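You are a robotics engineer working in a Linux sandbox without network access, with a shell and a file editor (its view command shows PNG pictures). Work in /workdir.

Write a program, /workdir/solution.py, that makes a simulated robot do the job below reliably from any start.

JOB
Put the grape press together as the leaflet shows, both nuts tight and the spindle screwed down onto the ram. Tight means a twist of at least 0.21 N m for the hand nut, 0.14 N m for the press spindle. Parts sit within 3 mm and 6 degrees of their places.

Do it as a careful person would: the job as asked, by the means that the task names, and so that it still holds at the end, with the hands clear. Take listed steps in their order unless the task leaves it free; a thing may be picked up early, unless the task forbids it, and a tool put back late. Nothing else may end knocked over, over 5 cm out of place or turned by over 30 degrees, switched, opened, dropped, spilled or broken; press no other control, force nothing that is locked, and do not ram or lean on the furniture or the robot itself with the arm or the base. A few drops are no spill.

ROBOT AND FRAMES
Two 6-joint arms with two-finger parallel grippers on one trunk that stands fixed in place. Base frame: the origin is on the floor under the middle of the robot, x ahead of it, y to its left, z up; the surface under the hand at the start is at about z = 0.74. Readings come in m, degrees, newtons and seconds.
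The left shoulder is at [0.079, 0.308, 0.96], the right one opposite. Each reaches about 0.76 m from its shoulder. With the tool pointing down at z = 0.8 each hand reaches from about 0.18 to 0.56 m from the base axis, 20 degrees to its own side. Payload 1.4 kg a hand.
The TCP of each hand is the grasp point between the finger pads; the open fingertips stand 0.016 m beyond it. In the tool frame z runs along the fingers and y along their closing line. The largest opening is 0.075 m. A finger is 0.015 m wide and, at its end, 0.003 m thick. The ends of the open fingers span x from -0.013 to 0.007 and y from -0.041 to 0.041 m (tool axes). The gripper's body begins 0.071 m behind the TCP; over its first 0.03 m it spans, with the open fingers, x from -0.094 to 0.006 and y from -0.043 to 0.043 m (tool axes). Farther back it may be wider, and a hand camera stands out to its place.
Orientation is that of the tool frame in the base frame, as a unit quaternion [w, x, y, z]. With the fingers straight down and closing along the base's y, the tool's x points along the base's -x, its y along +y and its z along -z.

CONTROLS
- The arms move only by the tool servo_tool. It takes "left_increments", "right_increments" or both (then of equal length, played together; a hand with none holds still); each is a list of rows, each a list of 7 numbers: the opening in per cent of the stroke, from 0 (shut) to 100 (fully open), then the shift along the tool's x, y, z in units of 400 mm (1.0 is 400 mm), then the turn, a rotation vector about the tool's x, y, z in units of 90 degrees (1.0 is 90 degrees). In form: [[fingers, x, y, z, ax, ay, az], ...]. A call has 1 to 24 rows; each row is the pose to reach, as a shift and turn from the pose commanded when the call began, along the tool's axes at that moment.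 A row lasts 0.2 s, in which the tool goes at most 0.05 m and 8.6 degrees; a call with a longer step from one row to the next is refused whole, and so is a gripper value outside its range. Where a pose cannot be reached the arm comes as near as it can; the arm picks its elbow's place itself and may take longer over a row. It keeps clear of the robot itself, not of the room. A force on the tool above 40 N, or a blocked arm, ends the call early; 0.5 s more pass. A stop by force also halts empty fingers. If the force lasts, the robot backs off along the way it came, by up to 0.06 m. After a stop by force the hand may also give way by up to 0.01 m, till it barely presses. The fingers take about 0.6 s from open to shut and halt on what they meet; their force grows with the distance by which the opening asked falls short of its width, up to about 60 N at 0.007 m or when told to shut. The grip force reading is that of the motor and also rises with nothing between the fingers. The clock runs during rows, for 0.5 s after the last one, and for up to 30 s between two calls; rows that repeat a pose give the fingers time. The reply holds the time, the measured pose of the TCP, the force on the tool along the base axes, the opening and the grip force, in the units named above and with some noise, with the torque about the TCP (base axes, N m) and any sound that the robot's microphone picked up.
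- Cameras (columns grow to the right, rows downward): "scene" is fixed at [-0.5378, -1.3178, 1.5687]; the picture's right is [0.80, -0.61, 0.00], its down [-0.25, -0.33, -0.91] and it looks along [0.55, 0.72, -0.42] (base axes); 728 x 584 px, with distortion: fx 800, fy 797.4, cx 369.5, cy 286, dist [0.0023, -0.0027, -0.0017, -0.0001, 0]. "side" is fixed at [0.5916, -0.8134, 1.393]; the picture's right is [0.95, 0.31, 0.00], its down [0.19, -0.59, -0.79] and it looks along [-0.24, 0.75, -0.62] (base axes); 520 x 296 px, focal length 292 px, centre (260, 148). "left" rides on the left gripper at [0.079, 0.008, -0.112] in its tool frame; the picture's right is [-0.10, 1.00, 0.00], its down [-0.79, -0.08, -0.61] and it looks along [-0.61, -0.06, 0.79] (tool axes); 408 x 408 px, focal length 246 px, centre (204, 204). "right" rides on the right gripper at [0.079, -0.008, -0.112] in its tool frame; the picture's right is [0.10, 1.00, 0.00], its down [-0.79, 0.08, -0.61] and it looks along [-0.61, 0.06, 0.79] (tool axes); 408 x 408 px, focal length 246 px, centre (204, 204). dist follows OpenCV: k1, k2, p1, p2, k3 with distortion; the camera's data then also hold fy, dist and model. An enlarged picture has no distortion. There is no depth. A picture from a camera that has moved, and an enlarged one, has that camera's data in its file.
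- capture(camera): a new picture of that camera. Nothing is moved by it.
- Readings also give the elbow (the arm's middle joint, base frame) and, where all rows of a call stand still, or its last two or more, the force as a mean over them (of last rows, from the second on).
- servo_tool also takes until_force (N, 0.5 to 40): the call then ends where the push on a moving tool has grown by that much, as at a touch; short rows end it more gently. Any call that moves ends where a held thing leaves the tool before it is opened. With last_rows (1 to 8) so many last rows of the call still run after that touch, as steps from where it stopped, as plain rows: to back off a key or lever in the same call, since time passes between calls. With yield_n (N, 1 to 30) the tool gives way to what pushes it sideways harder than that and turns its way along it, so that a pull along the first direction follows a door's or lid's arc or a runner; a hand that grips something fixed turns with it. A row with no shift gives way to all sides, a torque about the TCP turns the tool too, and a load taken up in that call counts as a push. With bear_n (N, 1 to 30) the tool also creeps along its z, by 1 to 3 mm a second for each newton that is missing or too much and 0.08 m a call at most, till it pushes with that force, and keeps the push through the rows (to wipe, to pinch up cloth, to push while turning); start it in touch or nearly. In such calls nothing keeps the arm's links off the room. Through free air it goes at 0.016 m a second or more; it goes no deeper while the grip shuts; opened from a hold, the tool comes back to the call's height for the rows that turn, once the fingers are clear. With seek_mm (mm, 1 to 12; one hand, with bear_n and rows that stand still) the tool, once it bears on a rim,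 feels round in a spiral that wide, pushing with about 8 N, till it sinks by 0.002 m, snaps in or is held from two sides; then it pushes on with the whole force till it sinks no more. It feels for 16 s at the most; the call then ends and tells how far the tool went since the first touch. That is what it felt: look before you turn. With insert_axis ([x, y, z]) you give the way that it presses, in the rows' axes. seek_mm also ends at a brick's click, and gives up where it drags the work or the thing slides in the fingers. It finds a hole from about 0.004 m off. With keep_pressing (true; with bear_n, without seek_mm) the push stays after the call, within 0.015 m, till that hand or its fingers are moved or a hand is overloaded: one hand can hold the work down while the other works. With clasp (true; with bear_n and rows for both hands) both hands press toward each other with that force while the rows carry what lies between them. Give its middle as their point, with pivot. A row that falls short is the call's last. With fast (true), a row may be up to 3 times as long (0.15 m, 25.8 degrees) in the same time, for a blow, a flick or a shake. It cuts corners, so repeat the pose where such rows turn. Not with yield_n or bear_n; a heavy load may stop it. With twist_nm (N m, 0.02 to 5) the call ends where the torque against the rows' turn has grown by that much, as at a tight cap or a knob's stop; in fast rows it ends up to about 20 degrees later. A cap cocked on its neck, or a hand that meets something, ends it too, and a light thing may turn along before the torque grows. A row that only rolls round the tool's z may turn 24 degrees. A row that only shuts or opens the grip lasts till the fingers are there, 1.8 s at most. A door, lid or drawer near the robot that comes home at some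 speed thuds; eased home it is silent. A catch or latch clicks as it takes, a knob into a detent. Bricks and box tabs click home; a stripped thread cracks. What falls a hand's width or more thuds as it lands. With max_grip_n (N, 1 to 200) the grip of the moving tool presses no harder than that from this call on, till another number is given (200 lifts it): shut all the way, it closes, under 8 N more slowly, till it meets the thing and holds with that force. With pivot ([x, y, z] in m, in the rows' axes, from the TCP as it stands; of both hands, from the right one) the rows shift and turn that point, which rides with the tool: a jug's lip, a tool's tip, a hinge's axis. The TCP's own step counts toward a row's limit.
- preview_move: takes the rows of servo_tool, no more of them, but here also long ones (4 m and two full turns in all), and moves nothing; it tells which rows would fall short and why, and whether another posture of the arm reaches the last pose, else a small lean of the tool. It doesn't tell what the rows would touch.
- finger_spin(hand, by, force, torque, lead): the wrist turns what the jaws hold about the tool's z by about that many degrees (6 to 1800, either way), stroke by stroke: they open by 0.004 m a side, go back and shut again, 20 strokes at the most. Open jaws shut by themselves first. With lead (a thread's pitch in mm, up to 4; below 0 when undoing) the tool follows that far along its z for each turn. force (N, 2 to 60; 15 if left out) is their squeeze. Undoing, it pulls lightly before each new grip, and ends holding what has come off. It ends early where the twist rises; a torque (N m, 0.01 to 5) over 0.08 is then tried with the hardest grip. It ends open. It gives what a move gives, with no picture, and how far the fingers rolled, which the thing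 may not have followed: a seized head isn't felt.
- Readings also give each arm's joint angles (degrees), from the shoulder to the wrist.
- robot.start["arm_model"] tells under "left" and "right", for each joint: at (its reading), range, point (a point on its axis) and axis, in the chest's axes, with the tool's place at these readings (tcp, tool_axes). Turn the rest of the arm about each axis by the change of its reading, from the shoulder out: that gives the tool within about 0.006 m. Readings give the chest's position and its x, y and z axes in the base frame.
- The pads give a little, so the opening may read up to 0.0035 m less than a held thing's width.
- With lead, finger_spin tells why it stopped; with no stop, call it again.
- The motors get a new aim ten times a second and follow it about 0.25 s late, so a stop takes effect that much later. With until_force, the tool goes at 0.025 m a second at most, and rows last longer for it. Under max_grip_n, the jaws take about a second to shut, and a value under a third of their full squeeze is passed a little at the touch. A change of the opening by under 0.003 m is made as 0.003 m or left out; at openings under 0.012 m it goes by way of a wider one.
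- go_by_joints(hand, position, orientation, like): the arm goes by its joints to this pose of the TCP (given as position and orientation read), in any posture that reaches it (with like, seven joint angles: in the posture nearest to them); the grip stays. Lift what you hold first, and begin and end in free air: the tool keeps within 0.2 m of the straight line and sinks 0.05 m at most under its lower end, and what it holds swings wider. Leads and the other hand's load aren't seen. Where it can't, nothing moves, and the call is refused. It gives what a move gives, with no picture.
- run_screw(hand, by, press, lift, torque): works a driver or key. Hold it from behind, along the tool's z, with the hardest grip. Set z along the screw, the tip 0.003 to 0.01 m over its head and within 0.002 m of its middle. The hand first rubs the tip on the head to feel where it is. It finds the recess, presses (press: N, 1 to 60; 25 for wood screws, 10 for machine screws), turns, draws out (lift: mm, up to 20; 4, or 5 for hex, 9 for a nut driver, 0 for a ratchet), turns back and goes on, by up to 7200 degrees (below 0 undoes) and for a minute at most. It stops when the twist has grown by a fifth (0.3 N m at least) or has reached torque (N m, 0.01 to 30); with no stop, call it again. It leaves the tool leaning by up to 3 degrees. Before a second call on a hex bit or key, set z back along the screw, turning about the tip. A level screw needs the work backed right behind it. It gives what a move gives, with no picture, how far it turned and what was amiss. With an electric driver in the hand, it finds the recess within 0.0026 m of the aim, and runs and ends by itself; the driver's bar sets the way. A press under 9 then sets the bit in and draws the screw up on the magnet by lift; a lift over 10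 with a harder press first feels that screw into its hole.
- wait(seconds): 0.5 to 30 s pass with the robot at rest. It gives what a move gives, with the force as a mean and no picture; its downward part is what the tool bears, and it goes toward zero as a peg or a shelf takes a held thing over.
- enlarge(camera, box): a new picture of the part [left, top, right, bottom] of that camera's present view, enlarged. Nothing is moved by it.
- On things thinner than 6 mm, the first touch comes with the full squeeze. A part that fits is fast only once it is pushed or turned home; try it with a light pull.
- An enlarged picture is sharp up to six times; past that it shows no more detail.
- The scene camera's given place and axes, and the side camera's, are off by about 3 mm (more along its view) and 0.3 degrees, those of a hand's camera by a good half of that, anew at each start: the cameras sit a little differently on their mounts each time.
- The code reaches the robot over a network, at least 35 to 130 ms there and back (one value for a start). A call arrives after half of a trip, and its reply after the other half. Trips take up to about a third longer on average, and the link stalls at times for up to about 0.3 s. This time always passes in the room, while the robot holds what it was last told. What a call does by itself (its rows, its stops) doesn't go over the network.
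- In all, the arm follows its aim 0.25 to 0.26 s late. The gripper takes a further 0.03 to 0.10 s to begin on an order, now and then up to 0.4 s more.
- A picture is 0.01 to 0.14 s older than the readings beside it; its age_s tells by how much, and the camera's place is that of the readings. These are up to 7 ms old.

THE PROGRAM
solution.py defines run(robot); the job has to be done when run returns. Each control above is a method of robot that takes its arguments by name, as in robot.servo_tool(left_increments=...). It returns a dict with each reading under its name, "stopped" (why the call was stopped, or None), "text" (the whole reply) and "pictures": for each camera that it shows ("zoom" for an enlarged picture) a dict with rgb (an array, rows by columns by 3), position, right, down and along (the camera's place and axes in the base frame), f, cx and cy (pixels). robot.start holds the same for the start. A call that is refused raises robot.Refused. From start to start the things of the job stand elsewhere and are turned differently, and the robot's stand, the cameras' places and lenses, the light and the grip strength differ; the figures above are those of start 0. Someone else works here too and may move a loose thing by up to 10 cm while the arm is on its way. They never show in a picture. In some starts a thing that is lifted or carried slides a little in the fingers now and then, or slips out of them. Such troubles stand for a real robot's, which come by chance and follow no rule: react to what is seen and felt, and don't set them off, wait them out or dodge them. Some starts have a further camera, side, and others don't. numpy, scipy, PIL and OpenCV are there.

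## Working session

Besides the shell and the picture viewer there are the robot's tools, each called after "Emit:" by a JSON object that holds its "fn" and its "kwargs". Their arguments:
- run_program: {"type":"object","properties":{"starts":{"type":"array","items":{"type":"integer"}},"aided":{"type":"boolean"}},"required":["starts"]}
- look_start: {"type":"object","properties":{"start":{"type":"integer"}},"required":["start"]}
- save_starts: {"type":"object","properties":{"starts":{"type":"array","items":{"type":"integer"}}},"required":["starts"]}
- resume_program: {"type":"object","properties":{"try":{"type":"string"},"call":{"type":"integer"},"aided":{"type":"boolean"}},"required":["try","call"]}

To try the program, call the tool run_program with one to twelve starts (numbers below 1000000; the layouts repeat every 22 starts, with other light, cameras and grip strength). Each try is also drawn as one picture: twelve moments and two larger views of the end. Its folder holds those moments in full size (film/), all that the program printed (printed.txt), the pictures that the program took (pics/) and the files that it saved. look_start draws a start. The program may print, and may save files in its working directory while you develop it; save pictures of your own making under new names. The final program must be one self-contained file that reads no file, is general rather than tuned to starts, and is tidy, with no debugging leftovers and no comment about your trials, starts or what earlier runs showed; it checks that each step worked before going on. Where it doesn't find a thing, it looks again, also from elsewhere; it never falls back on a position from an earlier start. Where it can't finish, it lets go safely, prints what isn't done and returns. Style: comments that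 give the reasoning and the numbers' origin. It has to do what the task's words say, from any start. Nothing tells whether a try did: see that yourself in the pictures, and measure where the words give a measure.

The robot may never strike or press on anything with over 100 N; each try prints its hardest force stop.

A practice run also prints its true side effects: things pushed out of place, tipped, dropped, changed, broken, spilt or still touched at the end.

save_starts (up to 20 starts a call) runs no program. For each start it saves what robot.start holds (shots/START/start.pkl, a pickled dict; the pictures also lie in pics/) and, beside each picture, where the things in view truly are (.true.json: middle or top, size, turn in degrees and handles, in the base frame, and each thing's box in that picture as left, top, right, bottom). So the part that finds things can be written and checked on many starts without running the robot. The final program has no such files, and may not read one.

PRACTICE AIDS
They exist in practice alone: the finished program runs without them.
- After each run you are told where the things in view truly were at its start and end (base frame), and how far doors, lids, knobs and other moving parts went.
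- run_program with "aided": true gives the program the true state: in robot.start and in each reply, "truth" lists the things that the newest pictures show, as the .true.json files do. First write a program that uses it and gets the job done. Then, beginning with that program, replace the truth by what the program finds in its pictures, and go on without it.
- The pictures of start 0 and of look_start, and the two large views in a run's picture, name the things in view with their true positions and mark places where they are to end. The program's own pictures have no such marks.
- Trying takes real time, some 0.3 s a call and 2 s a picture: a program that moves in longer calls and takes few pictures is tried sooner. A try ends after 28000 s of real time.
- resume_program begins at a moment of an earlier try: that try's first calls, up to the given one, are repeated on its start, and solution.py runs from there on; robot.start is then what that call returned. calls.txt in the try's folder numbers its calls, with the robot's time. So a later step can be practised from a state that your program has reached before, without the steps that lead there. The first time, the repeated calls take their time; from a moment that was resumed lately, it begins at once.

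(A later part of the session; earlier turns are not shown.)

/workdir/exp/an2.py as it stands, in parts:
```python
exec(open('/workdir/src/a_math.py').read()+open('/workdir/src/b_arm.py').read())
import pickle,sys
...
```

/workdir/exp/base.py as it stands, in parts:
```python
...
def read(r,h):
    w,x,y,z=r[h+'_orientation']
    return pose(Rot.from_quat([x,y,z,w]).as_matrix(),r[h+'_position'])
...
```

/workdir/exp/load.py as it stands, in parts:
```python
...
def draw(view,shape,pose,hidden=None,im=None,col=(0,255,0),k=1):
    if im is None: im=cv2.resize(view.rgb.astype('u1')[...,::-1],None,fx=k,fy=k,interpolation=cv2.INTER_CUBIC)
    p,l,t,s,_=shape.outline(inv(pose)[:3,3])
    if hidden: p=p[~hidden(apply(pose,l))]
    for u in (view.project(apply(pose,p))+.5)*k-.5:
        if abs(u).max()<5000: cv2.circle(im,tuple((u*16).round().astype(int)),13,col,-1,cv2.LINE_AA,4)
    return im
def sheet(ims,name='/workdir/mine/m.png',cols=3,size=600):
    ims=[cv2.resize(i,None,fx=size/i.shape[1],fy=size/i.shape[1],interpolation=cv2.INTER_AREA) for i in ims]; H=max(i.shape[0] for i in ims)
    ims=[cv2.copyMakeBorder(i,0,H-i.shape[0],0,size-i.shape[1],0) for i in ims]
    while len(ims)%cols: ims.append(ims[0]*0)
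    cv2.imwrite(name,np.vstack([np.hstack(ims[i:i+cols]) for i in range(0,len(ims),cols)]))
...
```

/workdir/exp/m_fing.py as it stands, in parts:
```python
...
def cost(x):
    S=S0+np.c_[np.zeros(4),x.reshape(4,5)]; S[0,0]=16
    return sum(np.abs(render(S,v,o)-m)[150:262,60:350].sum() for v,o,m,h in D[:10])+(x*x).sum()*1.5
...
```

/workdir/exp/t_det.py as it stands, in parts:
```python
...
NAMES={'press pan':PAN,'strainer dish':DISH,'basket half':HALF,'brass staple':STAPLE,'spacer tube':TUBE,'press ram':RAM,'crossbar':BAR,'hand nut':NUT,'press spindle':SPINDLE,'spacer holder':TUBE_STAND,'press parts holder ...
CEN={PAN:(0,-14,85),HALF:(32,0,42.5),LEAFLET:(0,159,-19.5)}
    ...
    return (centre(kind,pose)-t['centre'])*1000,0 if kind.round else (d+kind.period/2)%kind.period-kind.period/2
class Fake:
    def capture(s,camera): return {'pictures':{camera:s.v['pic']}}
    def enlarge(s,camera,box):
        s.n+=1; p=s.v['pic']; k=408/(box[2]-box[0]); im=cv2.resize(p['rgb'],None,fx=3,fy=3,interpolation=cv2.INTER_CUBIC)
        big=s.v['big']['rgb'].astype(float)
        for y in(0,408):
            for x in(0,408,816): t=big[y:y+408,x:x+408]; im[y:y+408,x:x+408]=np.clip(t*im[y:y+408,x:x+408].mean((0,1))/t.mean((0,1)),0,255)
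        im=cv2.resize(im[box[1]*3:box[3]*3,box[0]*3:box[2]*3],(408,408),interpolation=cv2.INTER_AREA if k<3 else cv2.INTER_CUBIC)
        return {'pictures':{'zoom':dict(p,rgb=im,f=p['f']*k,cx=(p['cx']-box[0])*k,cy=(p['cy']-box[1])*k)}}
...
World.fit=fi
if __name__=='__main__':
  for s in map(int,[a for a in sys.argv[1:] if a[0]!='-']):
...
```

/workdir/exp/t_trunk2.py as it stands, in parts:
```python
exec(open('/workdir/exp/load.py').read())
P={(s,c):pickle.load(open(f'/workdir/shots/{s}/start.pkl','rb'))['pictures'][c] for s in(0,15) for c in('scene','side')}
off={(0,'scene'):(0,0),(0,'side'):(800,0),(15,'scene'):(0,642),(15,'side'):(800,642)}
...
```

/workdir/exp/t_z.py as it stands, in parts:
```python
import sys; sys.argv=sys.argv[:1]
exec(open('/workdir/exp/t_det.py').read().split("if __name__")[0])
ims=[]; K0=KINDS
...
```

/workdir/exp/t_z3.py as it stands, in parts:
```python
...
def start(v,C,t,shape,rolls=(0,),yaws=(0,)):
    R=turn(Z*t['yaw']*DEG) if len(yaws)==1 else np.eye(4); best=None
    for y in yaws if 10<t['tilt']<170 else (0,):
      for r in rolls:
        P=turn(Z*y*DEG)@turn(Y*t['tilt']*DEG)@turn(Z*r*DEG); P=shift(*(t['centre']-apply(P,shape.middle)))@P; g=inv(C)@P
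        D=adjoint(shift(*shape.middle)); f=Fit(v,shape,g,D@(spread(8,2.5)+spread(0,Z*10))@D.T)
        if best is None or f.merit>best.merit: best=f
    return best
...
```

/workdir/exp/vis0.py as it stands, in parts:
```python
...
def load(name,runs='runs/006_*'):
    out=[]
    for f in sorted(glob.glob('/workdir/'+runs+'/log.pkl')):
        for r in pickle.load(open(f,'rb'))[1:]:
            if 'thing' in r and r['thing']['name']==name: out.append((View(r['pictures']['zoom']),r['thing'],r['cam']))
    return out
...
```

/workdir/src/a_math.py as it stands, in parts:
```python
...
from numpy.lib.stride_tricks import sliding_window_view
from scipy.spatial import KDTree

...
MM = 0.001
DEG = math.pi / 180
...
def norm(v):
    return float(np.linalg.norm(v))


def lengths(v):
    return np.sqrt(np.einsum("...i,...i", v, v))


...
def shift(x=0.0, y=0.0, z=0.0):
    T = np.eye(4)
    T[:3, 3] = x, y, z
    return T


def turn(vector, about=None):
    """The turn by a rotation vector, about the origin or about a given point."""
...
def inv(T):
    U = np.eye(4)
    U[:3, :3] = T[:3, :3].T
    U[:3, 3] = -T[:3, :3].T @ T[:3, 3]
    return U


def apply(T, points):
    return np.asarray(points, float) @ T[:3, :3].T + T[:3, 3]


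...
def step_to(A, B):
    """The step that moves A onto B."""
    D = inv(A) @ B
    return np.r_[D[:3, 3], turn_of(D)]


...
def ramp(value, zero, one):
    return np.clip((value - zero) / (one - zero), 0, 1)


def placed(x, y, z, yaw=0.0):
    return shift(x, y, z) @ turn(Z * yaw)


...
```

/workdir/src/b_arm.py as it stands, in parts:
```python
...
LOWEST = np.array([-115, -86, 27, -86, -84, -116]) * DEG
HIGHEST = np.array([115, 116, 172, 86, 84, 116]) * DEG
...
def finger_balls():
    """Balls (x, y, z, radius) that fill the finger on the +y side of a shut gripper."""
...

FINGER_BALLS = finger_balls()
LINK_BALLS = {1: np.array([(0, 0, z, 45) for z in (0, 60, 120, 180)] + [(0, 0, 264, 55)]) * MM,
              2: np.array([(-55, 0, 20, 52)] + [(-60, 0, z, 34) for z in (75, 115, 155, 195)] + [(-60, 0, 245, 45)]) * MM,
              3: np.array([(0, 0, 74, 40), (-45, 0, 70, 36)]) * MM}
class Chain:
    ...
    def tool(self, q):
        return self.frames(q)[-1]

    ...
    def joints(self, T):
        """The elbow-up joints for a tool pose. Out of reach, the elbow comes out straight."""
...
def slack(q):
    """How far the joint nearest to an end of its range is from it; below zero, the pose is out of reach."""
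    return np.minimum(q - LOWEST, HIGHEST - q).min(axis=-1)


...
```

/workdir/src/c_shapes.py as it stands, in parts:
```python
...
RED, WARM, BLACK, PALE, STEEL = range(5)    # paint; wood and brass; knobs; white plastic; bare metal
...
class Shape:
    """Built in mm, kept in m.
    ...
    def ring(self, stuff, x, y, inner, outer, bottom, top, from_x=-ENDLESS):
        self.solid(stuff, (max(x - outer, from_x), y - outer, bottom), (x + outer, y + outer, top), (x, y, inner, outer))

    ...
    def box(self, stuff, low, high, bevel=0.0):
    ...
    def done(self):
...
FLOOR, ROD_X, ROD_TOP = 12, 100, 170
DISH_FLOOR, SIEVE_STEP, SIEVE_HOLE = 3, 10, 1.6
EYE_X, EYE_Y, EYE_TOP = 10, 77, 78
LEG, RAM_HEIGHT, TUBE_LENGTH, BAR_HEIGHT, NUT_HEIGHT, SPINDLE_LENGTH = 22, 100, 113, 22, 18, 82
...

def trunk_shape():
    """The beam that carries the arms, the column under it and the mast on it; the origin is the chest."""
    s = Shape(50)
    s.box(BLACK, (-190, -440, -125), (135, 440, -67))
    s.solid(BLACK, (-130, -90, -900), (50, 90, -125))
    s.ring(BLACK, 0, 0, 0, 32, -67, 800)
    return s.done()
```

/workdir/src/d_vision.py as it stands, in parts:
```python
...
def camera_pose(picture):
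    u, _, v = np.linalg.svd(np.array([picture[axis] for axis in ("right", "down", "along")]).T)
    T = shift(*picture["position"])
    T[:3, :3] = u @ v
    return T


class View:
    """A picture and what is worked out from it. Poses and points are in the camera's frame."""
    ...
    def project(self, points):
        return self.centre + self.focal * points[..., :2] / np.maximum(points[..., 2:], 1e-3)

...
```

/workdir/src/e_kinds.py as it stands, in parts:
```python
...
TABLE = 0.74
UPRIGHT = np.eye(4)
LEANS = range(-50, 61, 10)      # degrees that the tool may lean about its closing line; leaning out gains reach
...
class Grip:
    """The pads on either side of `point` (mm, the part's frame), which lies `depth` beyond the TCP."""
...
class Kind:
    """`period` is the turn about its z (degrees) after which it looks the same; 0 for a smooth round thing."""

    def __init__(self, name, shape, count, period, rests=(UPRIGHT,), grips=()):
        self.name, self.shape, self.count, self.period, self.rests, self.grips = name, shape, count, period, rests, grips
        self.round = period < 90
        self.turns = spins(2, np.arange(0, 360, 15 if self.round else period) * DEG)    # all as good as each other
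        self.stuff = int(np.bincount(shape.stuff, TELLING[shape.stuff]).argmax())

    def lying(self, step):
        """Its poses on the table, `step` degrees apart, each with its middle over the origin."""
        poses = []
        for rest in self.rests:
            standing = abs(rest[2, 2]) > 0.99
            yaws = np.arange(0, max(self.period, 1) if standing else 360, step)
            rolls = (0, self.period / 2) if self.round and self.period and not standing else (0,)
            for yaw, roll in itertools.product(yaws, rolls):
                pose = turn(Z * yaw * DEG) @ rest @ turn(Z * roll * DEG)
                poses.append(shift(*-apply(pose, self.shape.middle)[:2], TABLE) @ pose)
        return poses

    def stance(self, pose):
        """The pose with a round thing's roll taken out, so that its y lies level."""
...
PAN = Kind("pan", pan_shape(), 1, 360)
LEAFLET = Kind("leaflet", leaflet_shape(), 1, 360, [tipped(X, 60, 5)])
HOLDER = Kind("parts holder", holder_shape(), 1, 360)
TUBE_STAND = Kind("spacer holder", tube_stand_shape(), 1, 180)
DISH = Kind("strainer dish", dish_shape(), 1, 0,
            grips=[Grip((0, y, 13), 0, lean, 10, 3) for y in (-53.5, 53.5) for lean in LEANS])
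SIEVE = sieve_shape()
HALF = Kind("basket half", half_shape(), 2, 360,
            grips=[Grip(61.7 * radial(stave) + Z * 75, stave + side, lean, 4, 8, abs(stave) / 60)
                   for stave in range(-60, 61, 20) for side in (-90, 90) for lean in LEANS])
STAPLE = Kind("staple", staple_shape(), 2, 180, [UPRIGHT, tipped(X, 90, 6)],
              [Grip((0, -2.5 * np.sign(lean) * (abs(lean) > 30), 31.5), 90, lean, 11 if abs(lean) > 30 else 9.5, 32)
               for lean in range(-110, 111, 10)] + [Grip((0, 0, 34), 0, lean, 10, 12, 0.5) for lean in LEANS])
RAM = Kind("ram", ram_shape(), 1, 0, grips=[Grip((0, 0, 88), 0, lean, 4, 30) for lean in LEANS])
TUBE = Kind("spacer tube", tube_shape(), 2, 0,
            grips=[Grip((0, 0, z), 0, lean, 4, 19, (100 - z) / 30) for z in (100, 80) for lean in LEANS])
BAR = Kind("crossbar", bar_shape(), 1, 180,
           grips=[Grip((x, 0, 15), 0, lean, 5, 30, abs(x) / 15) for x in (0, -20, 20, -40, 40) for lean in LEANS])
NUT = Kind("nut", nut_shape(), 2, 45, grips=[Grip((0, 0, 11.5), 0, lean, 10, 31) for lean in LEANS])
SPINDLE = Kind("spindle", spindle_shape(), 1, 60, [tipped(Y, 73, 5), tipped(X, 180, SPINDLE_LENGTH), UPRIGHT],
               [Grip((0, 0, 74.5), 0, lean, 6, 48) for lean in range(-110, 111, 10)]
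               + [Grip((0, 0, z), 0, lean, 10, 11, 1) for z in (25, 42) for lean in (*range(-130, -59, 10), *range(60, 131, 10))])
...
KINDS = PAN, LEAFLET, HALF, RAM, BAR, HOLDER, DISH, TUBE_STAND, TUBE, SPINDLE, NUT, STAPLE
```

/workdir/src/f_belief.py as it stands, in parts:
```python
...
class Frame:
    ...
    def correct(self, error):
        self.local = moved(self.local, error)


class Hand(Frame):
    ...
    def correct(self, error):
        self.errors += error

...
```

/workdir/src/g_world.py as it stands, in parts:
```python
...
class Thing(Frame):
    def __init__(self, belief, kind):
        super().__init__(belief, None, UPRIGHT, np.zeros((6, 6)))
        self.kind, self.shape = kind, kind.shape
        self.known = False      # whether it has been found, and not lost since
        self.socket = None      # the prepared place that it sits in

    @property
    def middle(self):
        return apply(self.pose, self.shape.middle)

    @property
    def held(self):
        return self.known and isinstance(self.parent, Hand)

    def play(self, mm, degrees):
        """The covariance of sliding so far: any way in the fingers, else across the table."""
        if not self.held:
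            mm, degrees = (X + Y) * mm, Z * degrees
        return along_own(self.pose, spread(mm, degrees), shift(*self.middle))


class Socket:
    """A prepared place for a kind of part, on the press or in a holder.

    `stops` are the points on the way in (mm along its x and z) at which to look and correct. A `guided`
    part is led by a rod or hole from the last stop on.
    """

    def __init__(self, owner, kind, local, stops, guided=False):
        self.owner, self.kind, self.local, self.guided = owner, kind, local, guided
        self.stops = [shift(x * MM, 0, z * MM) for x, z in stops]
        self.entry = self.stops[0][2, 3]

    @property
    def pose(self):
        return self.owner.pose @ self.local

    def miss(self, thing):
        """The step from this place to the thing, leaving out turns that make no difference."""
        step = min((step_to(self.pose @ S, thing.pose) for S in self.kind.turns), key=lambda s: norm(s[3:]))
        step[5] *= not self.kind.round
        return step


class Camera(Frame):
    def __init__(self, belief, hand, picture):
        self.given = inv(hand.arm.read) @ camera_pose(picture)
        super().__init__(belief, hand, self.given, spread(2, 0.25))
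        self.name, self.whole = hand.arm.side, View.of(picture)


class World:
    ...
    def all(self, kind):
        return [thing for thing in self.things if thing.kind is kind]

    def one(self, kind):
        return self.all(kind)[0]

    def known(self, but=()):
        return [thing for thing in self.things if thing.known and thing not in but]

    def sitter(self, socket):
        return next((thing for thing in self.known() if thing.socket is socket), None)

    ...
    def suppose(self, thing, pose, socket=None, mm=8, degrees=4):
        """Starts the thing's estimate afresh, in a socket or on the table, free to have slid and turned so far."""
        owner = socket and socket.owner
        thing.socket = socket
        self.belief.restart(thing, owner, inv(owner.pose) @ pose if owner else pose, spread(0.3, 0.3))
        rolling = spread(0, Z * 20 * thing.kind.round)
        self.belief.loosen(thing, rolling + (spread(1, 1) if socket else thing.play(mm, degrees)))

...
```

```bash
cd /workdir; python3 - <<'E'
import re
s=open('src/c_shapes.py').read()
a=s.index('def trunk_shape')
s=s[:a]+'''def trunk_shape():
    """The beam that carries the arms, with their feet and a mast; the origin is the chest."""
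    s = Shape(50)
    s.box(BLACK, (-80, -432, -172), (169, 432, -110))
    s.ring(BLACK, -46, 0, 0, 30, -110, 800)
    for y in (-300, 300):
        s.ring(BLACK, 60, y, 0, 40, -110, 0)
    return s.done()
'''
open('src/c_shapes.py','w').write(s)

s=open('src/g_world.py').read()
a=s.index('class Socket:'); b=s.index('class Camera')
s=s[:a]+'''class Socket:
    """A place for a kind of part: on the press, in a holder or, with no owner, on the table.

    `stops` are the points on the way in (mm along its x and upward) at which to look and correct. A
    `guided` part is led by a rod or hole from the last stop on.
    """

    def __init__(self, owner, kind, local, stops=((0, 25), (0, 2)), guided=False):
        self.owner, self.kind, self.local, self.guided = owner, kind, local, guided
        self.stops = np.array(stops) * MM

    @property
    def pose(self):
        return self.owner.pose @ self.local if self.owner else self.local

    @property
    def way(self):
        """The stops as shifts in the base frame."""
        return self.stops @ (self.pose[:3, [0, 2]].T if self.owner else np.array([X, Z]))

    def miss(self, thing):
        """The step from this place to the thing, leaving out turns that make no difference."""
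        step = min((step_to(self.pose @ S, thing.pose) for S in self.kind.turns), key=lambda s: norm(s[3:]))
        step[5] *= not self.kind.round
        return step


'''+s[b:]
s=s.replace('''        self.socket = None      # the prepared place that it sits in
''','''        self.socket = None      # the place that it sits in, unless that is the bare table
''')
open('src/g_world.py','w').write(s)
s=open('src/a_math.py').read()
s=s.replace('from scipy.spatial import KDTree','from scipy.sparse.csgraph import shortest_path\nfrom scipy.spatial import KDTree')
open('src/a_math.py','w').write(s)
s=open('src/b_arm.py').read()
s=s.replace('''FINGER_BALLS = finger_balls()
''','''FINGER_BALLS = finger_balls()
FINGERS = 2 * len(FINGER_BALLS)
''')
s=s.replace('''LINK_BALLS = {1: np.array([(0, 0, z, 45) for z in (0, 60, 120, 180)]''','''LINK_BALLS = {1: np.array([(0, 0, z, 45) for z in (120, 180)]''')
open('src/b_arm.py','w').write(s)
E
cat > src/h_plan.py <<'E'


# ---------------------------------------------------------------------------
# Planning: which hand takes a part how, where it changes grip, and how the arm gets there
# ---------------------------------------------------------------------------
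ROOM = 20 * MM          # kept on the way; the arm strays by up to half as much from its path
PICK_GAP, RELEASE_GAP = 18 * MM, 12 * MM        # how much wider than a part the fingers open
REGRIP = 2.5            # the cost of setting a part down and taking it up again


class Trouble(Exception):
    """A step didn't work out. The job takes stock and tries it again."""


class Surroundings:
    """All that an arm has to keep clear of, leaving out the things in `but`."""

    def __init__(self, world, hand, but=()):
        self.hand = hand
        self.solids = [world.trunk] + [(thing.shape, thing.pose) for thing in world.known(but) if not thing.held]
        other = next(h for h in world.hands if h is not hand)
        self.other = [balls[FINGERS:] for balls in other.arm.balls(other.q, other.arm.opening)]

    def balls(self, q, opening):
        """The arm's balls; those of body and links, which were measured more coarsely, are made larger."""
        centres, radii = self.hand.arm.balls(q, opening)
        return centres, radii + np.where(np.arange(len(radii)) < FINGERS, 0, radii / 5)

    @staticmethod
    def distance(centres, radii, solids):
        """The least distance of each set of balls from the solids, up to a little over ROOM."""
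        least = np.full(centres.shape[:-1], 1.5 * ROOM)
        radii = np.broadcast_to(radii, least.shape)
        for shape, pose in solids:
            local = apply(inv(pose), centres)
            near = np.maximum(shape.bounds[0] - local, local - shape.bounds[1]).max(axis=-1) < radii + least
            least[near] = np.minimum(least[near], shape.distance(local[near]) - radii[near])
        return least.min(axis=-1)

    def clearance(self, q, opening, held=None):
        """How far the arm and what it holds are from everything else, for a stack of postures."""
        centres, radii = self.balls(q, opening)
        apart = (lengths(centres[:, FINGERS:, None] - self.other[0]) - self.other[1]).min(axis=-1) - radii[FINGERS:]
        if held:
            T = self.hand.arm.tool(q) @ held.local
            centres = np.concatenate([centres, held.shape.skin @ T[:, :3, :3].swapaxes(1, 2) + T[:, None, :3, 3]], axis=1)
            radii = np.r_[radii, np.zeros(len(held.shape.skin))]
        return np.minimum.reduce([self.distance(centres, radii, self.solids), apart.min(axis=-1),
                                  (centres[..., 2] - radii).min(axis=-1) - TABLE])

    def path(self, goal, opening, held=None):
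        """Postures to go through from the present one to the goal: straight if that is clear, else by higher ones."""
        arm, ends = self.hand.arm, np.array([self.hand.q, goal])
        raised = [(1 - share) * ends[0] + share * ends[1] + np.array([0, -back, fold, back - fold - tip, 0, 0]) * DEG
                  for share in (0, 0.5, 1) for back in (6, 14, 28, 45) for fold in (-12, 5, 25) for tip in (0, 20)]
        nodes = np.vstack([ends, np.clip(raised, LOWEST + 3 * DEG, HIGHEST - 3 * DEG)])
        tight, places = self.clearance(ends, opening, held), arm.tool(ends)[:, :3, 3]

        def clear(q, room):
            # Next to its ends the way may be as narrow as they are.
            away = lengths(arm.tool(q)[:, None, :3, 3] - places)
            return self.clearance(q, opening, held) > np.minimum(room, (tight - 1.5 * MM + 0.15 * away).min(axis=1))

        for room in (ROOM, ROOM / 2):
            free = nodes[clear(nodes, room)]
            costs = lengths((free[:, None] - free) * [1, 1, 1, 0.6, 0.5, 0.3]) + 0.2
            tried = set()
            while len(tried) < 150:
                total, before = shortest_path(costs, indices=0, return_predecessors=True)
                if total[1] == np.inf:
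                    break
                way = [1]
                while way[0]:
                    way.insert(0, before[way[0]])
                legs = [leg for leg in zip(way, way[1:]) if leg not in tried]
                if not legs:
                    return list(free[way[1:]])
                i, j = legs[0]
                tried.add((i, j))
                if not clear(np.linspace(free[i], free[j], 3 + int(norm(free[j] - free[i]) / (2.5 * DEG))), room).all():
                    costs[i, j] = costs[j, i] = np.inf
        raise Trouble(f"the {arm.side} arm finds no clear way")


class Planner:
    def __init__(self, world):
        self.world = world

    def rate(self, hand, thing, place, grips, roughly=False, spare=1.0):
        """The cost of each grip on the thing at a place, for each of its equal turns; inf where it won't do.

        `roughly` asks only whether the arm reaches; `spare` scales the margins asked for.
        """
        tools = place.pose @ thing.kind.turns @ np.array([grip.pose for grip in grips])[:, None]
        # The pads are to lie beside the part, not over and under it.
        askew = np.abs(tools[..., 2, 1])
        costs = np.where(askew < 0.25 / spare, 4 * askew + [[grip.cost] for grip in grips], np.inf)
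        fit = np.nonzero(costs < np.inf)
        shifts = [0 * Z, place.way[0]] if roughly else [0 * Z, Z * 15 * MM, Z * 35 * MM, *place.way]
        q = hand.arm.joints(np.array([shift(*s) for s in shifts]) @ tools[fit][:, None])
        loose = slack(q - hand.offset).min(axis=1)
        # A stretched arm is softer, and a wrist bent far sideways follows less well.
        stretch = ramp(q[:, 0, 2], 75 * DEG, LOWEST[2]) + (q[:, 0, 4] / HIGHEST[4]) ** 2
        own = np.where(loose > spare * 2.5 * DEG, stretch + 2 * ramp(loose, 14 * DEG, 2.5 * DEG) ** 2, np.inf)
        if not roughly:
            around = Surroundings(self.world, hand, [thing])
            widths = np.array([grip.width for grip in grips])[fit[0]]
            for width in set(widths):
                some = (widths == width) & (own < np.inf)
                centres, radii = around.balls(q[some], width + RELEASE_GAP)
                room = around.distance(centres, radii, around.solids).min(axis=1, initial=1)
                # The open fingers also have to get past the part itself, which looks the same at every turn.
                narrow = np.minimum(around.distance(centres[:, :3], radii, [(thing.shape, place.pose)]).min(axis=1, initial=1),
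                                    (centres[:, 0, :, 2] - radii).min(axis=1, initial=1) - TABLE)
                own[some] += np.where(np.minimum(room, narrow) > (spare - 0.5) * 3 * MM,
                                      3 * ramp(room, 14 * MM, 0) ** 2, np.inf)
        costs[fit] += own
        return costs

    def spare_places(self, thing):
        """Where the thing can be set down between grips: in its holder, or on the table amid the other things."""
        kind, others = thing.kind, self.world.known([thing])
        places = [rack for rack in self.world.racks
                  if rack.kind is kind and rack.owner.known and self.world.sitter(rack) in (None, thing)]
        points = np.vstack([apply(other.pose, other.shape.skin) for other in self.world.known() if not other.held])
        table = cv2.convexHull(points[points[:, 2] < TABLE + 0.03, :2].astype(np.float32))
        cells = np.array([(x, y, 0) for x in np.arange(0.22, 0.66, 0.035) for y in np.arange(-0.45, 0.75, 0.035)
                          if cv2.pointPolygonTest(table, (float(x), float(y)), True) > 0.6 * kind.shape.radius])
        solids = [(other.shape, other.pose) for other in others]
        for pose in kind.lying(30, kind.rests[:1]):
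            room = Surroundings.distance(apply(pose, kind.shape.skin[:60]) + cells[:, None], 0, solids)
            places += [Socket(None, kind, shift(*cell) @ pose) for cell in cells[room > ROOM]]
        return places

    def route(self, thing, goal, holding=None, shunned=()):
        """The first leg of the best way to the goal: the hand, its Grip, the place to go to, and the whole cost.

        `holding` is the Grip that the thing is held in already. Each pair in `shunned` is a hand and a Grip
        that failed where the thing lies.
        """
        kind, hands = thing.kind, self.world.hands
        grips = list(kind.grips) + ([holding] if holding else [])
        holds = list(itertools.product(hands, grips))

        def row(place, roughly):
            costs = np.array([self.rate(hand, thing, place, grips, roughly).min(axis=1) for hand in hands])
            if holding:
                costs[:, -1] = np.inf
                costs[hands.index(thing.parent), -1] = self.rate(thing.parent, thing, place, [holding], roughly, 0.4).min()
            return costs.ravel() + (kind.wobble if place.owner is None else 0)

        if holding:
            first = np.where([hold == (thing.parent, holding) for hold in holds], 0, np.inf)
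        else:
            first = row(thing.place, False) + [4 * shunned.count(hold) for hold in holds]
        places, costs = [goal], row(goal, False)[None]
        if (first + costs[0]).min() > REGRIP + 2.5:
            places += self.spare_places(thing)
            costs = np.array([costs[0]] + [row(place, True) + REGRIP / 2 for place in places[1:]])
        # Places are checked for room only once the best way leads through them.
        checked = {0}
        while True:
            onward, steps = np.r_[0, np.full(len(places) - 1, np.inf)], []
            for _ in range(3):
                by_hold = (costs + onward[:, None]).min(axis=0)
                steps.append(((costs + onward[:, None]).argmin(axis=0), (costs + by_hold).argmin(axis=1)))
                onward = np.r_[0, (costs + by_hold).min(axis=1)[1:]]
            hold, total = (first + by_hold).argmin(), (first + by_hold).min()
            if total == np.inf:
                raise Trouble(f"no hand gets the {kind.name} to its place")
            way = [steps[-1][0][hold]]
            for next_place, next_hold in steps[-2::-1]:
                way.append(next_place[next_hold[way[-1]]] if way[-1] else 0)
            if checked.issuperset(way):
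                return *holds[hold], places[way[0]], total
            for k in set(way) - checked:
                costs[k] = row(places[k], False) + REGRIP / 2
                checked.add(k)
            if len(checked) > 40 and total < np.inf:
                # Enough of fine choices: what is unchecked now has to promise ever more.
                costs[[k not in checked for k in range(len(places))]] += 0.03
E
python3 - <<'E'
s=open('/workdir/src/e_kinds.py').read()
s=s.replace('''    """`period` is the turn about its z (degrees) after which it looks the same; 0 for a smooth round thing."""

    def __init__(self, name, shape, count, period, rests=(UPRIGHT,), grips=()):
        self.name, self.shape, self.count, self.period, self.rests, self.grips = name, shape, count, period, rests, grips
''','''    """`period` is the turn about its z (degrees) after which it looks the same; 0 for a smooth round thing.

    `rests` are the ways it can lie, first the one to set it down in; `wobble` is the cost of doing so.
    """

    def __init__(self, name, shape, count, period, rests=(UPRIGHT,), grips=(), wobble=0):
        self.name, self.shape, self.count, self.period = name, shape, count, period
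        self.rests, self.grips, self.wobble = rests, grips, wobble
''')
s=s.replace('''    def lying(self, step):''','''    def lying(self, step, rests=None):''').replace('for rest in self.rests:','for rest in rests or self.rests:')
s=s.replace("for lean in range(-110, 111, 10)] + [Grip((0, 0, 34), 0, lean, 10, 12, 0.5) for lean in LEANS])","for lean in range(-110, 111, 10)] + [Grip((0, 0, 34), 0, lean, 10, 12, 0.5) for lean in LEANS], 1)")
s=s.replace("for z in (100, 80) for lean in LEANS])","for z in (100, 80) for lean in LEANS], wobble=1)")
s=s.replace("for y in (-53.5, 53.5) for lean in LEANS])","for y in (-53.5, 53.5) for lean in LEANS[4:]])")
s=s.replace("for side in (-90, 90) for lean in LEANS])","for side in (-90, 90) for lean in LEANS[4:]])")
open('/workdir/src/e_kinds.py','w').write(s)
s=open('/workdir/src/g_world.py').read()
s=s.replace('''    def play(self, mm, degrees):''','''    @property
    def place(self):
        """Where it is, as a Socket with the way out of it."""
        if self.socket:
            return Socket(self.parent, self.kind, inv(self.parent.pose) @ self.kind.stance(self.pose),
                          self.socket.stops / MM, self.socket.guided)
        return Socket(None, self.kind, self.kind.stance(self.pose))

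    def play(self, mm, degrees):''')
open('/workdir/src/g_world.py','w').write(s)
E
cat > src/j_job.py <<'E'


# ---------------------------------------------------------------------------
# The job
# ---------------------------------------------------------------------------
BAR_SEAT = FLOOR + TUBE_LENGTH
NUT_SEAT = BAR_SEAT + BAR_HEIGHT
RAM_TOP = FLOOR + DISH_FLOOR + RAM_HEIGHT


def leaflet_steps(pan):
    """The places on the pan, in the leaflet's order. Those of one step may be filled in any order."""
    def on_pan(kind, x, y, z, stops, guided=False, yaw=0):
        return Socket(pan, kind, placed(x * MM, y * MM, z * MM, yaw), stops, guided)

    sides = (-1, 1)
    return [
        [on_pan(DISH, 0, 0, FLOOR, [(0, 25), (0, 2)])],
        # A half comes down a little to the outside, clear of the other, and moves in just over the dish's rim.
        [on_pan(HALF, 0, 0, FLOOR, [(10, 95), (10, 26), (0, 21), (0, 2)], yaw=yaw) for yaw in (0, math.pi)],
        [on_pan(STAPLE, 0, side * EYE_Y, FLOOR + EYE_TOP - LEG, [(0, 45), (0, LEG + 4)], True) for side in sides],
        [on_pan(RAM, 0, 0, FLOOR + DISH_FLOOR, [(0, 92), (0, 19), (0, 2)])],
        [on_pan(TUBE, side * ROD_X, 0, FLOOR, [(0, ROD_TOP - FLOOR + 4)], True) for side in sides],
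        [on_pan(BAR, 0, 0, BAR_SEAT, [(0, ROD_TOP - BAR_SEAT + 4)], True)],
        [on_pan(NUT, side * ROD_X, 0, 155, [(0, ROD_TOP - 155 + 4)], True) for side in sides],
        [on_pan(SPINDLE, 0, 0, 130, [(0, NUT_SEAT - 130 + 4)], True)]]
E
cat > exp/t_plan.py <<'E'
exec(open('/workdir/exp/t_det.py').read().split('class Fake')[0])
def truth(s):
    T={}
    for k in (s,s+22):
        for f in glob.glob(f'/workdir/shots/{k}/pics/*.true.json'):
            for x in json.load(open(f))['things']:
                if not any(t['name']==x['name'] and norm(np.subtract(t['centre'],x['centre']))<.02 for t in T.values()): T[len(T)]=x
    return list(T.values())
def pose_of(t):
    kind=NAMES[t['name']]; c=np.array(CEN[kind])*MM if kind in CEN else kind.shape.middle
    rest=min(kind.rests,key=lambda r:abs(math.acos(np.clip(r[2,2],-1,1))/DEG-t['tilt']))
    P=turn(Z*t['yaw']*DEG)@rest
    d=np.array(t['centre'])-apply(P,c); d[2]=TABLE
    return shift(*d)@P
class R: pass
def world_of(s):
    r=R(); r.start=pickle.load(open(f'/workdir/shots/{s}/start.pkl','rb')); w=World(r)
    park=np.array([50,-14.46,107.1,77.36,0,0])*DEG
    for h in w.hands: h.arm.q=park*[h.arm.sign,1,1,1,1,1]
    T=sorted(truth(s),key=lambda t:KINDS.index(NAMES[t['name']]))
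    for t in T:
        kind=NAMES[t['name']]; th=next(x for x in w.all(kind) if not x.known); P=pose_of(t); so=None
        if kind is TUBE:
            P[2,3]=TABLE+.016
            if w.one(TUBE_STAND).known: so=min(w.racks[:2],key=lambda r:norm(r.pose[:3,3]-P[:3,3]))
        w.suppose(th,P,so); th.known=True
    if not w.one(LEAFLET).known:
        p=w.one(PAN).pose[:3,3]; H=w.one(HOLDER)
    return w
if __name__=='__main__':
  for s in map(int,sys.argv[1:]):
    w=world_of(s); pl=Planner(w); out=[]; t0=time.time(); pan=w.one(PAN)
    for step in leaflet_steps(pan):
        for goal in step:
            th=next(t for t in w.all(goal.kind) if t.parent is not pan); o=''
            if not th.known: out.append('?'); continue
            try:
                for leg in range(4):
                    hand,g,place,c=pl.route(th,goal); lean=math.atan2(-(inv(placed(0,0,0,0))@g.pose)[:3,0]@Z,-g.pose[2,2])/DEG
                    o+='%s%d%s'%(hand.arm.side[0],round(lean),'/%.1f'%c if not leg else '')+(' ' if place is goal else 'r>' if place.owner else '>')
                    w.suppose(th,place.pose,place if place.owner else None)
                    if place is goal: break
            except Trouble as e: o+='FAIL '; w.suppose(th,goal.pose,goal)
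            out.append(goal.kind.name.split()[-1][:3].upper()+':'+o)
    print(s,'%.0fs'%(time.time()-t0),''.join(out),flush=True)
E
export OMP_NUM_THREADS=1 OPENBLAS_NUM_THREADS=1; time python3 exp/t_plan.py 0 1
```

```text
0 3s DIS:l10/1.8 HAL:l30/5.3>r50 HAL:l20/4.2 STA:r20/3.6 STA:r40/3.8 RAM:r30/0.7 TUB:l30/0.8 TUB:l40/1.0 CRO:l30/0.9 NUT:r50/1.5 NUT:r20/0.6 SPI:r60/1.2 
1 3s DIS:l0/1.7 HAL:l20/3.9 HAL:l0/1.0 STA:r40/3.6 STA:l10/2.6 RAM:l0/0.1 TUB:l30/0.8 TUB:l30/0.8 CRO:l50/4.7 NUT:r40/3.7>l0 NUT:l40/1.4 SPI:r100/3.9 
real	0m6.168s
user	0m5.933s
sys	0m0.164s
```

```bash
cd /workdir; export OMP_NUM_THREADS=1 OPENBLAS_NUM_THREADS=1; (python3 exp/t_plan.py $(seq 2 10) > /tmp/p1 2>&1 &  python3 exp/t_plan.py $(seq 11 19) > /tmp/p2 2>&1; wait); cat /tmp/p1 /tmp/p2
```

```text
2 5s DIS:l0/1.7 HAL:l40/4.9>l0 HAL:l50/2.8 STA:FAIL STA:FAIL RAM:l30/0.6 TUB:l50/2.1 TUB:l30/0.8 CRO:l30/0.7 NUT:r50/7.1>l50 NUT:l40/0.8 SPI:r-20/5.2>l40 
3 5s DIS:l10/1.8 HAL:l30/5.8>l50 HAL:l40/6.5 STA:l30/5.0 STA:r20/8.2>l40 RAM:l40/0.8 TUB:l30/0.8 TUB:l40/1.0 CRO:l30/1.2 NUT:l30/0.8 NUT:l30/0.8 SPI:r120/8.3>l50 
4 4s DIS:l0/1.7 HAL:l50/4.3>r0 HAL:l50/1.9 STA:l0/2.3 STA:l20/5.0 RAM:r10/0.2 TUB:l30/0.8 TUB:l30/0.8 CRO:r10/0.3 NUT:r40/0.8 NUT:r0/0.0 SPI:FAIL 
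5 2s DIS:l10/2.1 HAL:FAIL HAL:l50/7.1>l40 STA:l50/4.7 STA:r20/8.4>l40 RAM:l40/0.9 TUB:l40/1.0 TUB:l50/1.2 CRO:FAIL NUT:l50/1.9 NUT:r50/1.3 SPI:r100/1.9 
6 3s DIS:l10/1.8 HAL:l40/5.6>l20 HAL:l50/1.8 STA:r0/6.7>l0 STA:r20/7.9>l20 RAM:l10/0.2 TUB:l30/0.8 TUB:l30/0.8 CRO:l20/0.5 NUT:l40/0.9 NUT:l20/0.6 SPI:r70/1.6 
7 7s DIS:l0/1.7 HAL:l0/2.0 HAL:l0/0.7 STA:r30/8.3>r0 STA:r40/3.3 RAM:r20/0.4 TUB:l30/0.8 TUB:l30/0.8 CRO:r20/0.8 NUT:r0/0.2 NUT:r40/0.8 SPI:r-60/10.5>r30 
8 3s DIS:l10/1.8 HAL:l50/1.8 HAL:l50/2.0 STA:l40/4.4 STA:r0/8.0>l20 RAM:l10/0.2 TUB:l30/0.8 TUB:l30/0.8 CRO:l20/0.7 NUT:l0/0.7 NUT:r40/0.9 SPI:r80/1.6 
9 3s DIS:l0/1.7 HAL:l50/2.0 HAL:l40/4.2>l0 STA:r30/9.1>l0 STA:l10/2.6 RAM:l30/0.6 TUB:l30/0.8 TUB:l40/1.0 CRO:l10/0.2 NUT:l50/1.0 NUT:l30/0.8 SPI:FAIL 
10 9s DIS:l0/1.7 HAL:l0/1.1 HAL:l50/2.0 STA:r30/4.6 STA:r40/4.7 RAM:r20/0.6 TUB:l30/0.8 TUB:l30/0.8 CRO:FAIL NUT:r40/0.9 NUT:r-10/2.3 SPI:r80/7.2>r50 
11 4s DIS:l0/1.7 HAL:l10/4.8>r50 HAL:l0/0.9 STA:r10/2.8 STA:r20/8.9>l10 RAM:r30/0.6 TUB:l30/0.8 TUB:l30/0.8 CRO:l20/1.3 NUT:l40/1.0 NUT:r20/0.6 SPI:r40/0.9 
12 3s DIS:l0/1.7 HAL:l0/1.9 HAL:l0/2.0 STA:l40/3.2 STA:l30/3.2 RAM:r40/0.8 TUB:l30/0.8 TUB:l30/0.8 CRO:FAIL NUT:l-30/3.1 NUT:l30/0.7 SPI:r70/2.6 
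13 3s DIS:l0/1.7 HAL:l20/2.6 HAL:l20/4.9>r50 STA:l40/4.1 STA:r40/3.3 RAM:r20/0.5 TUB:l40/1.0 TUB:l30/0.8 CRO:r20/0.7 NUT:l40/0.8 NUT:r10/0.2 SPI:FAIL 
14 7s DIS:l0/1.8 HAL:l40/7.1>r40 HAL:l50/2.1 STA:r0/2.3 STA:r10/2.6 RAM:r0/0.2 TUB:l30/0.8 TUB:l50/1.2 CRO:r10/0.2 NUT:r50/1.1 NUT:r50/1.1 SPI:r120/10.2>l50 
15 2s DIS:l0/1.7 HAL:l0/0.7 HAL:l40/2.4 STA:l0/2.2 STA:l20/3.1 RAM:l0/0.0 TUB:l40/1.3 TUB:l30/2.6 CRO:l0/0.0 NUT:l40/0.8 NUT:l0/0.4 SPI:l70/2.1 
16 3s DIS:l0/1.7 HAL:l50/2.0 HAL:l0/0.7 STA:r20/2.9 STA:r0/7.7>l0 RAM:l40/0.8 TUB:l30/0.8 TUB:l40/1.5 CRO:r50/9.5 NUT:r30/1.0 NUT:r50/1.6 SPI:r50/1.1 
17 4s DIS:l0/1.7 HAL:l0/3.6>l0 HAL:l0/1.2 STA:l40/3.5 STA:l0/2.5 RAM:l20/0.5 TUB:l30/0.8 TUB:l30/0.8 CRO:r40/1.6 NUT:r50/1.3 NUT:r50/1.5 SPI:l60/1.2 
18 3s DIS:l0/1.7 HAL:l0/1.8 HAL:l50/1.8 STA:r40/3.6 STA:r-10/3.1 RAM:r20/0.5 TUB:l30/0.8 TUB:l30/0.8 CRO:r30/1.6 NUT:r40/1.1 NUT:r10/0.2 SPI:r70/1.4 
19 5s DIS:l10/2.1 HAL:l10/4.7>r50 HAL:l40/5.2 STA:r20/3.5 STA:r40/3.4 RAM:r30/0.6 TUB:l30/0.8 TUB:l50/1.2 CRO:r30/1.1 NUT:r40/1.0 NUT:r20/0.6 SPI:r110/7.2>l40 
```

```bash
cd /workdir; export OMP_NUM_THREADS=1 OPENBLAS_NUM_THREADS=1; cat > exp/t_chk.py <<'E'
exec(open('/workdir/exp/t_plan.py').read().split("if __name__")[0])
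ims=[]
for s in map(int,sys.argv[1:]):
    w=world_of(s); st=w.robot.start; p=st['pictures']['side']; v=View.of(p); im=None
    for t in w.known(): im=draw(v,t.shape,inv(camera_pose(p))@t.pose,None,im,k=3)
    u=np.array([v.project(apply(inv(camera_pose(p)),t.middle)) for t in w.known()])*3; lo=np.maximum(u.min(0)-90,0).astype(int); hi=(u.max(0)+90).astype(int)
    ims.append(im[lo[1]:hi[1],lo[0]:hi[0]])
sheet(ims,cols=3,size=560)
E
python3 exp/t_chk.py 2 4 5 9 12 13
```

```text
(no output)
```

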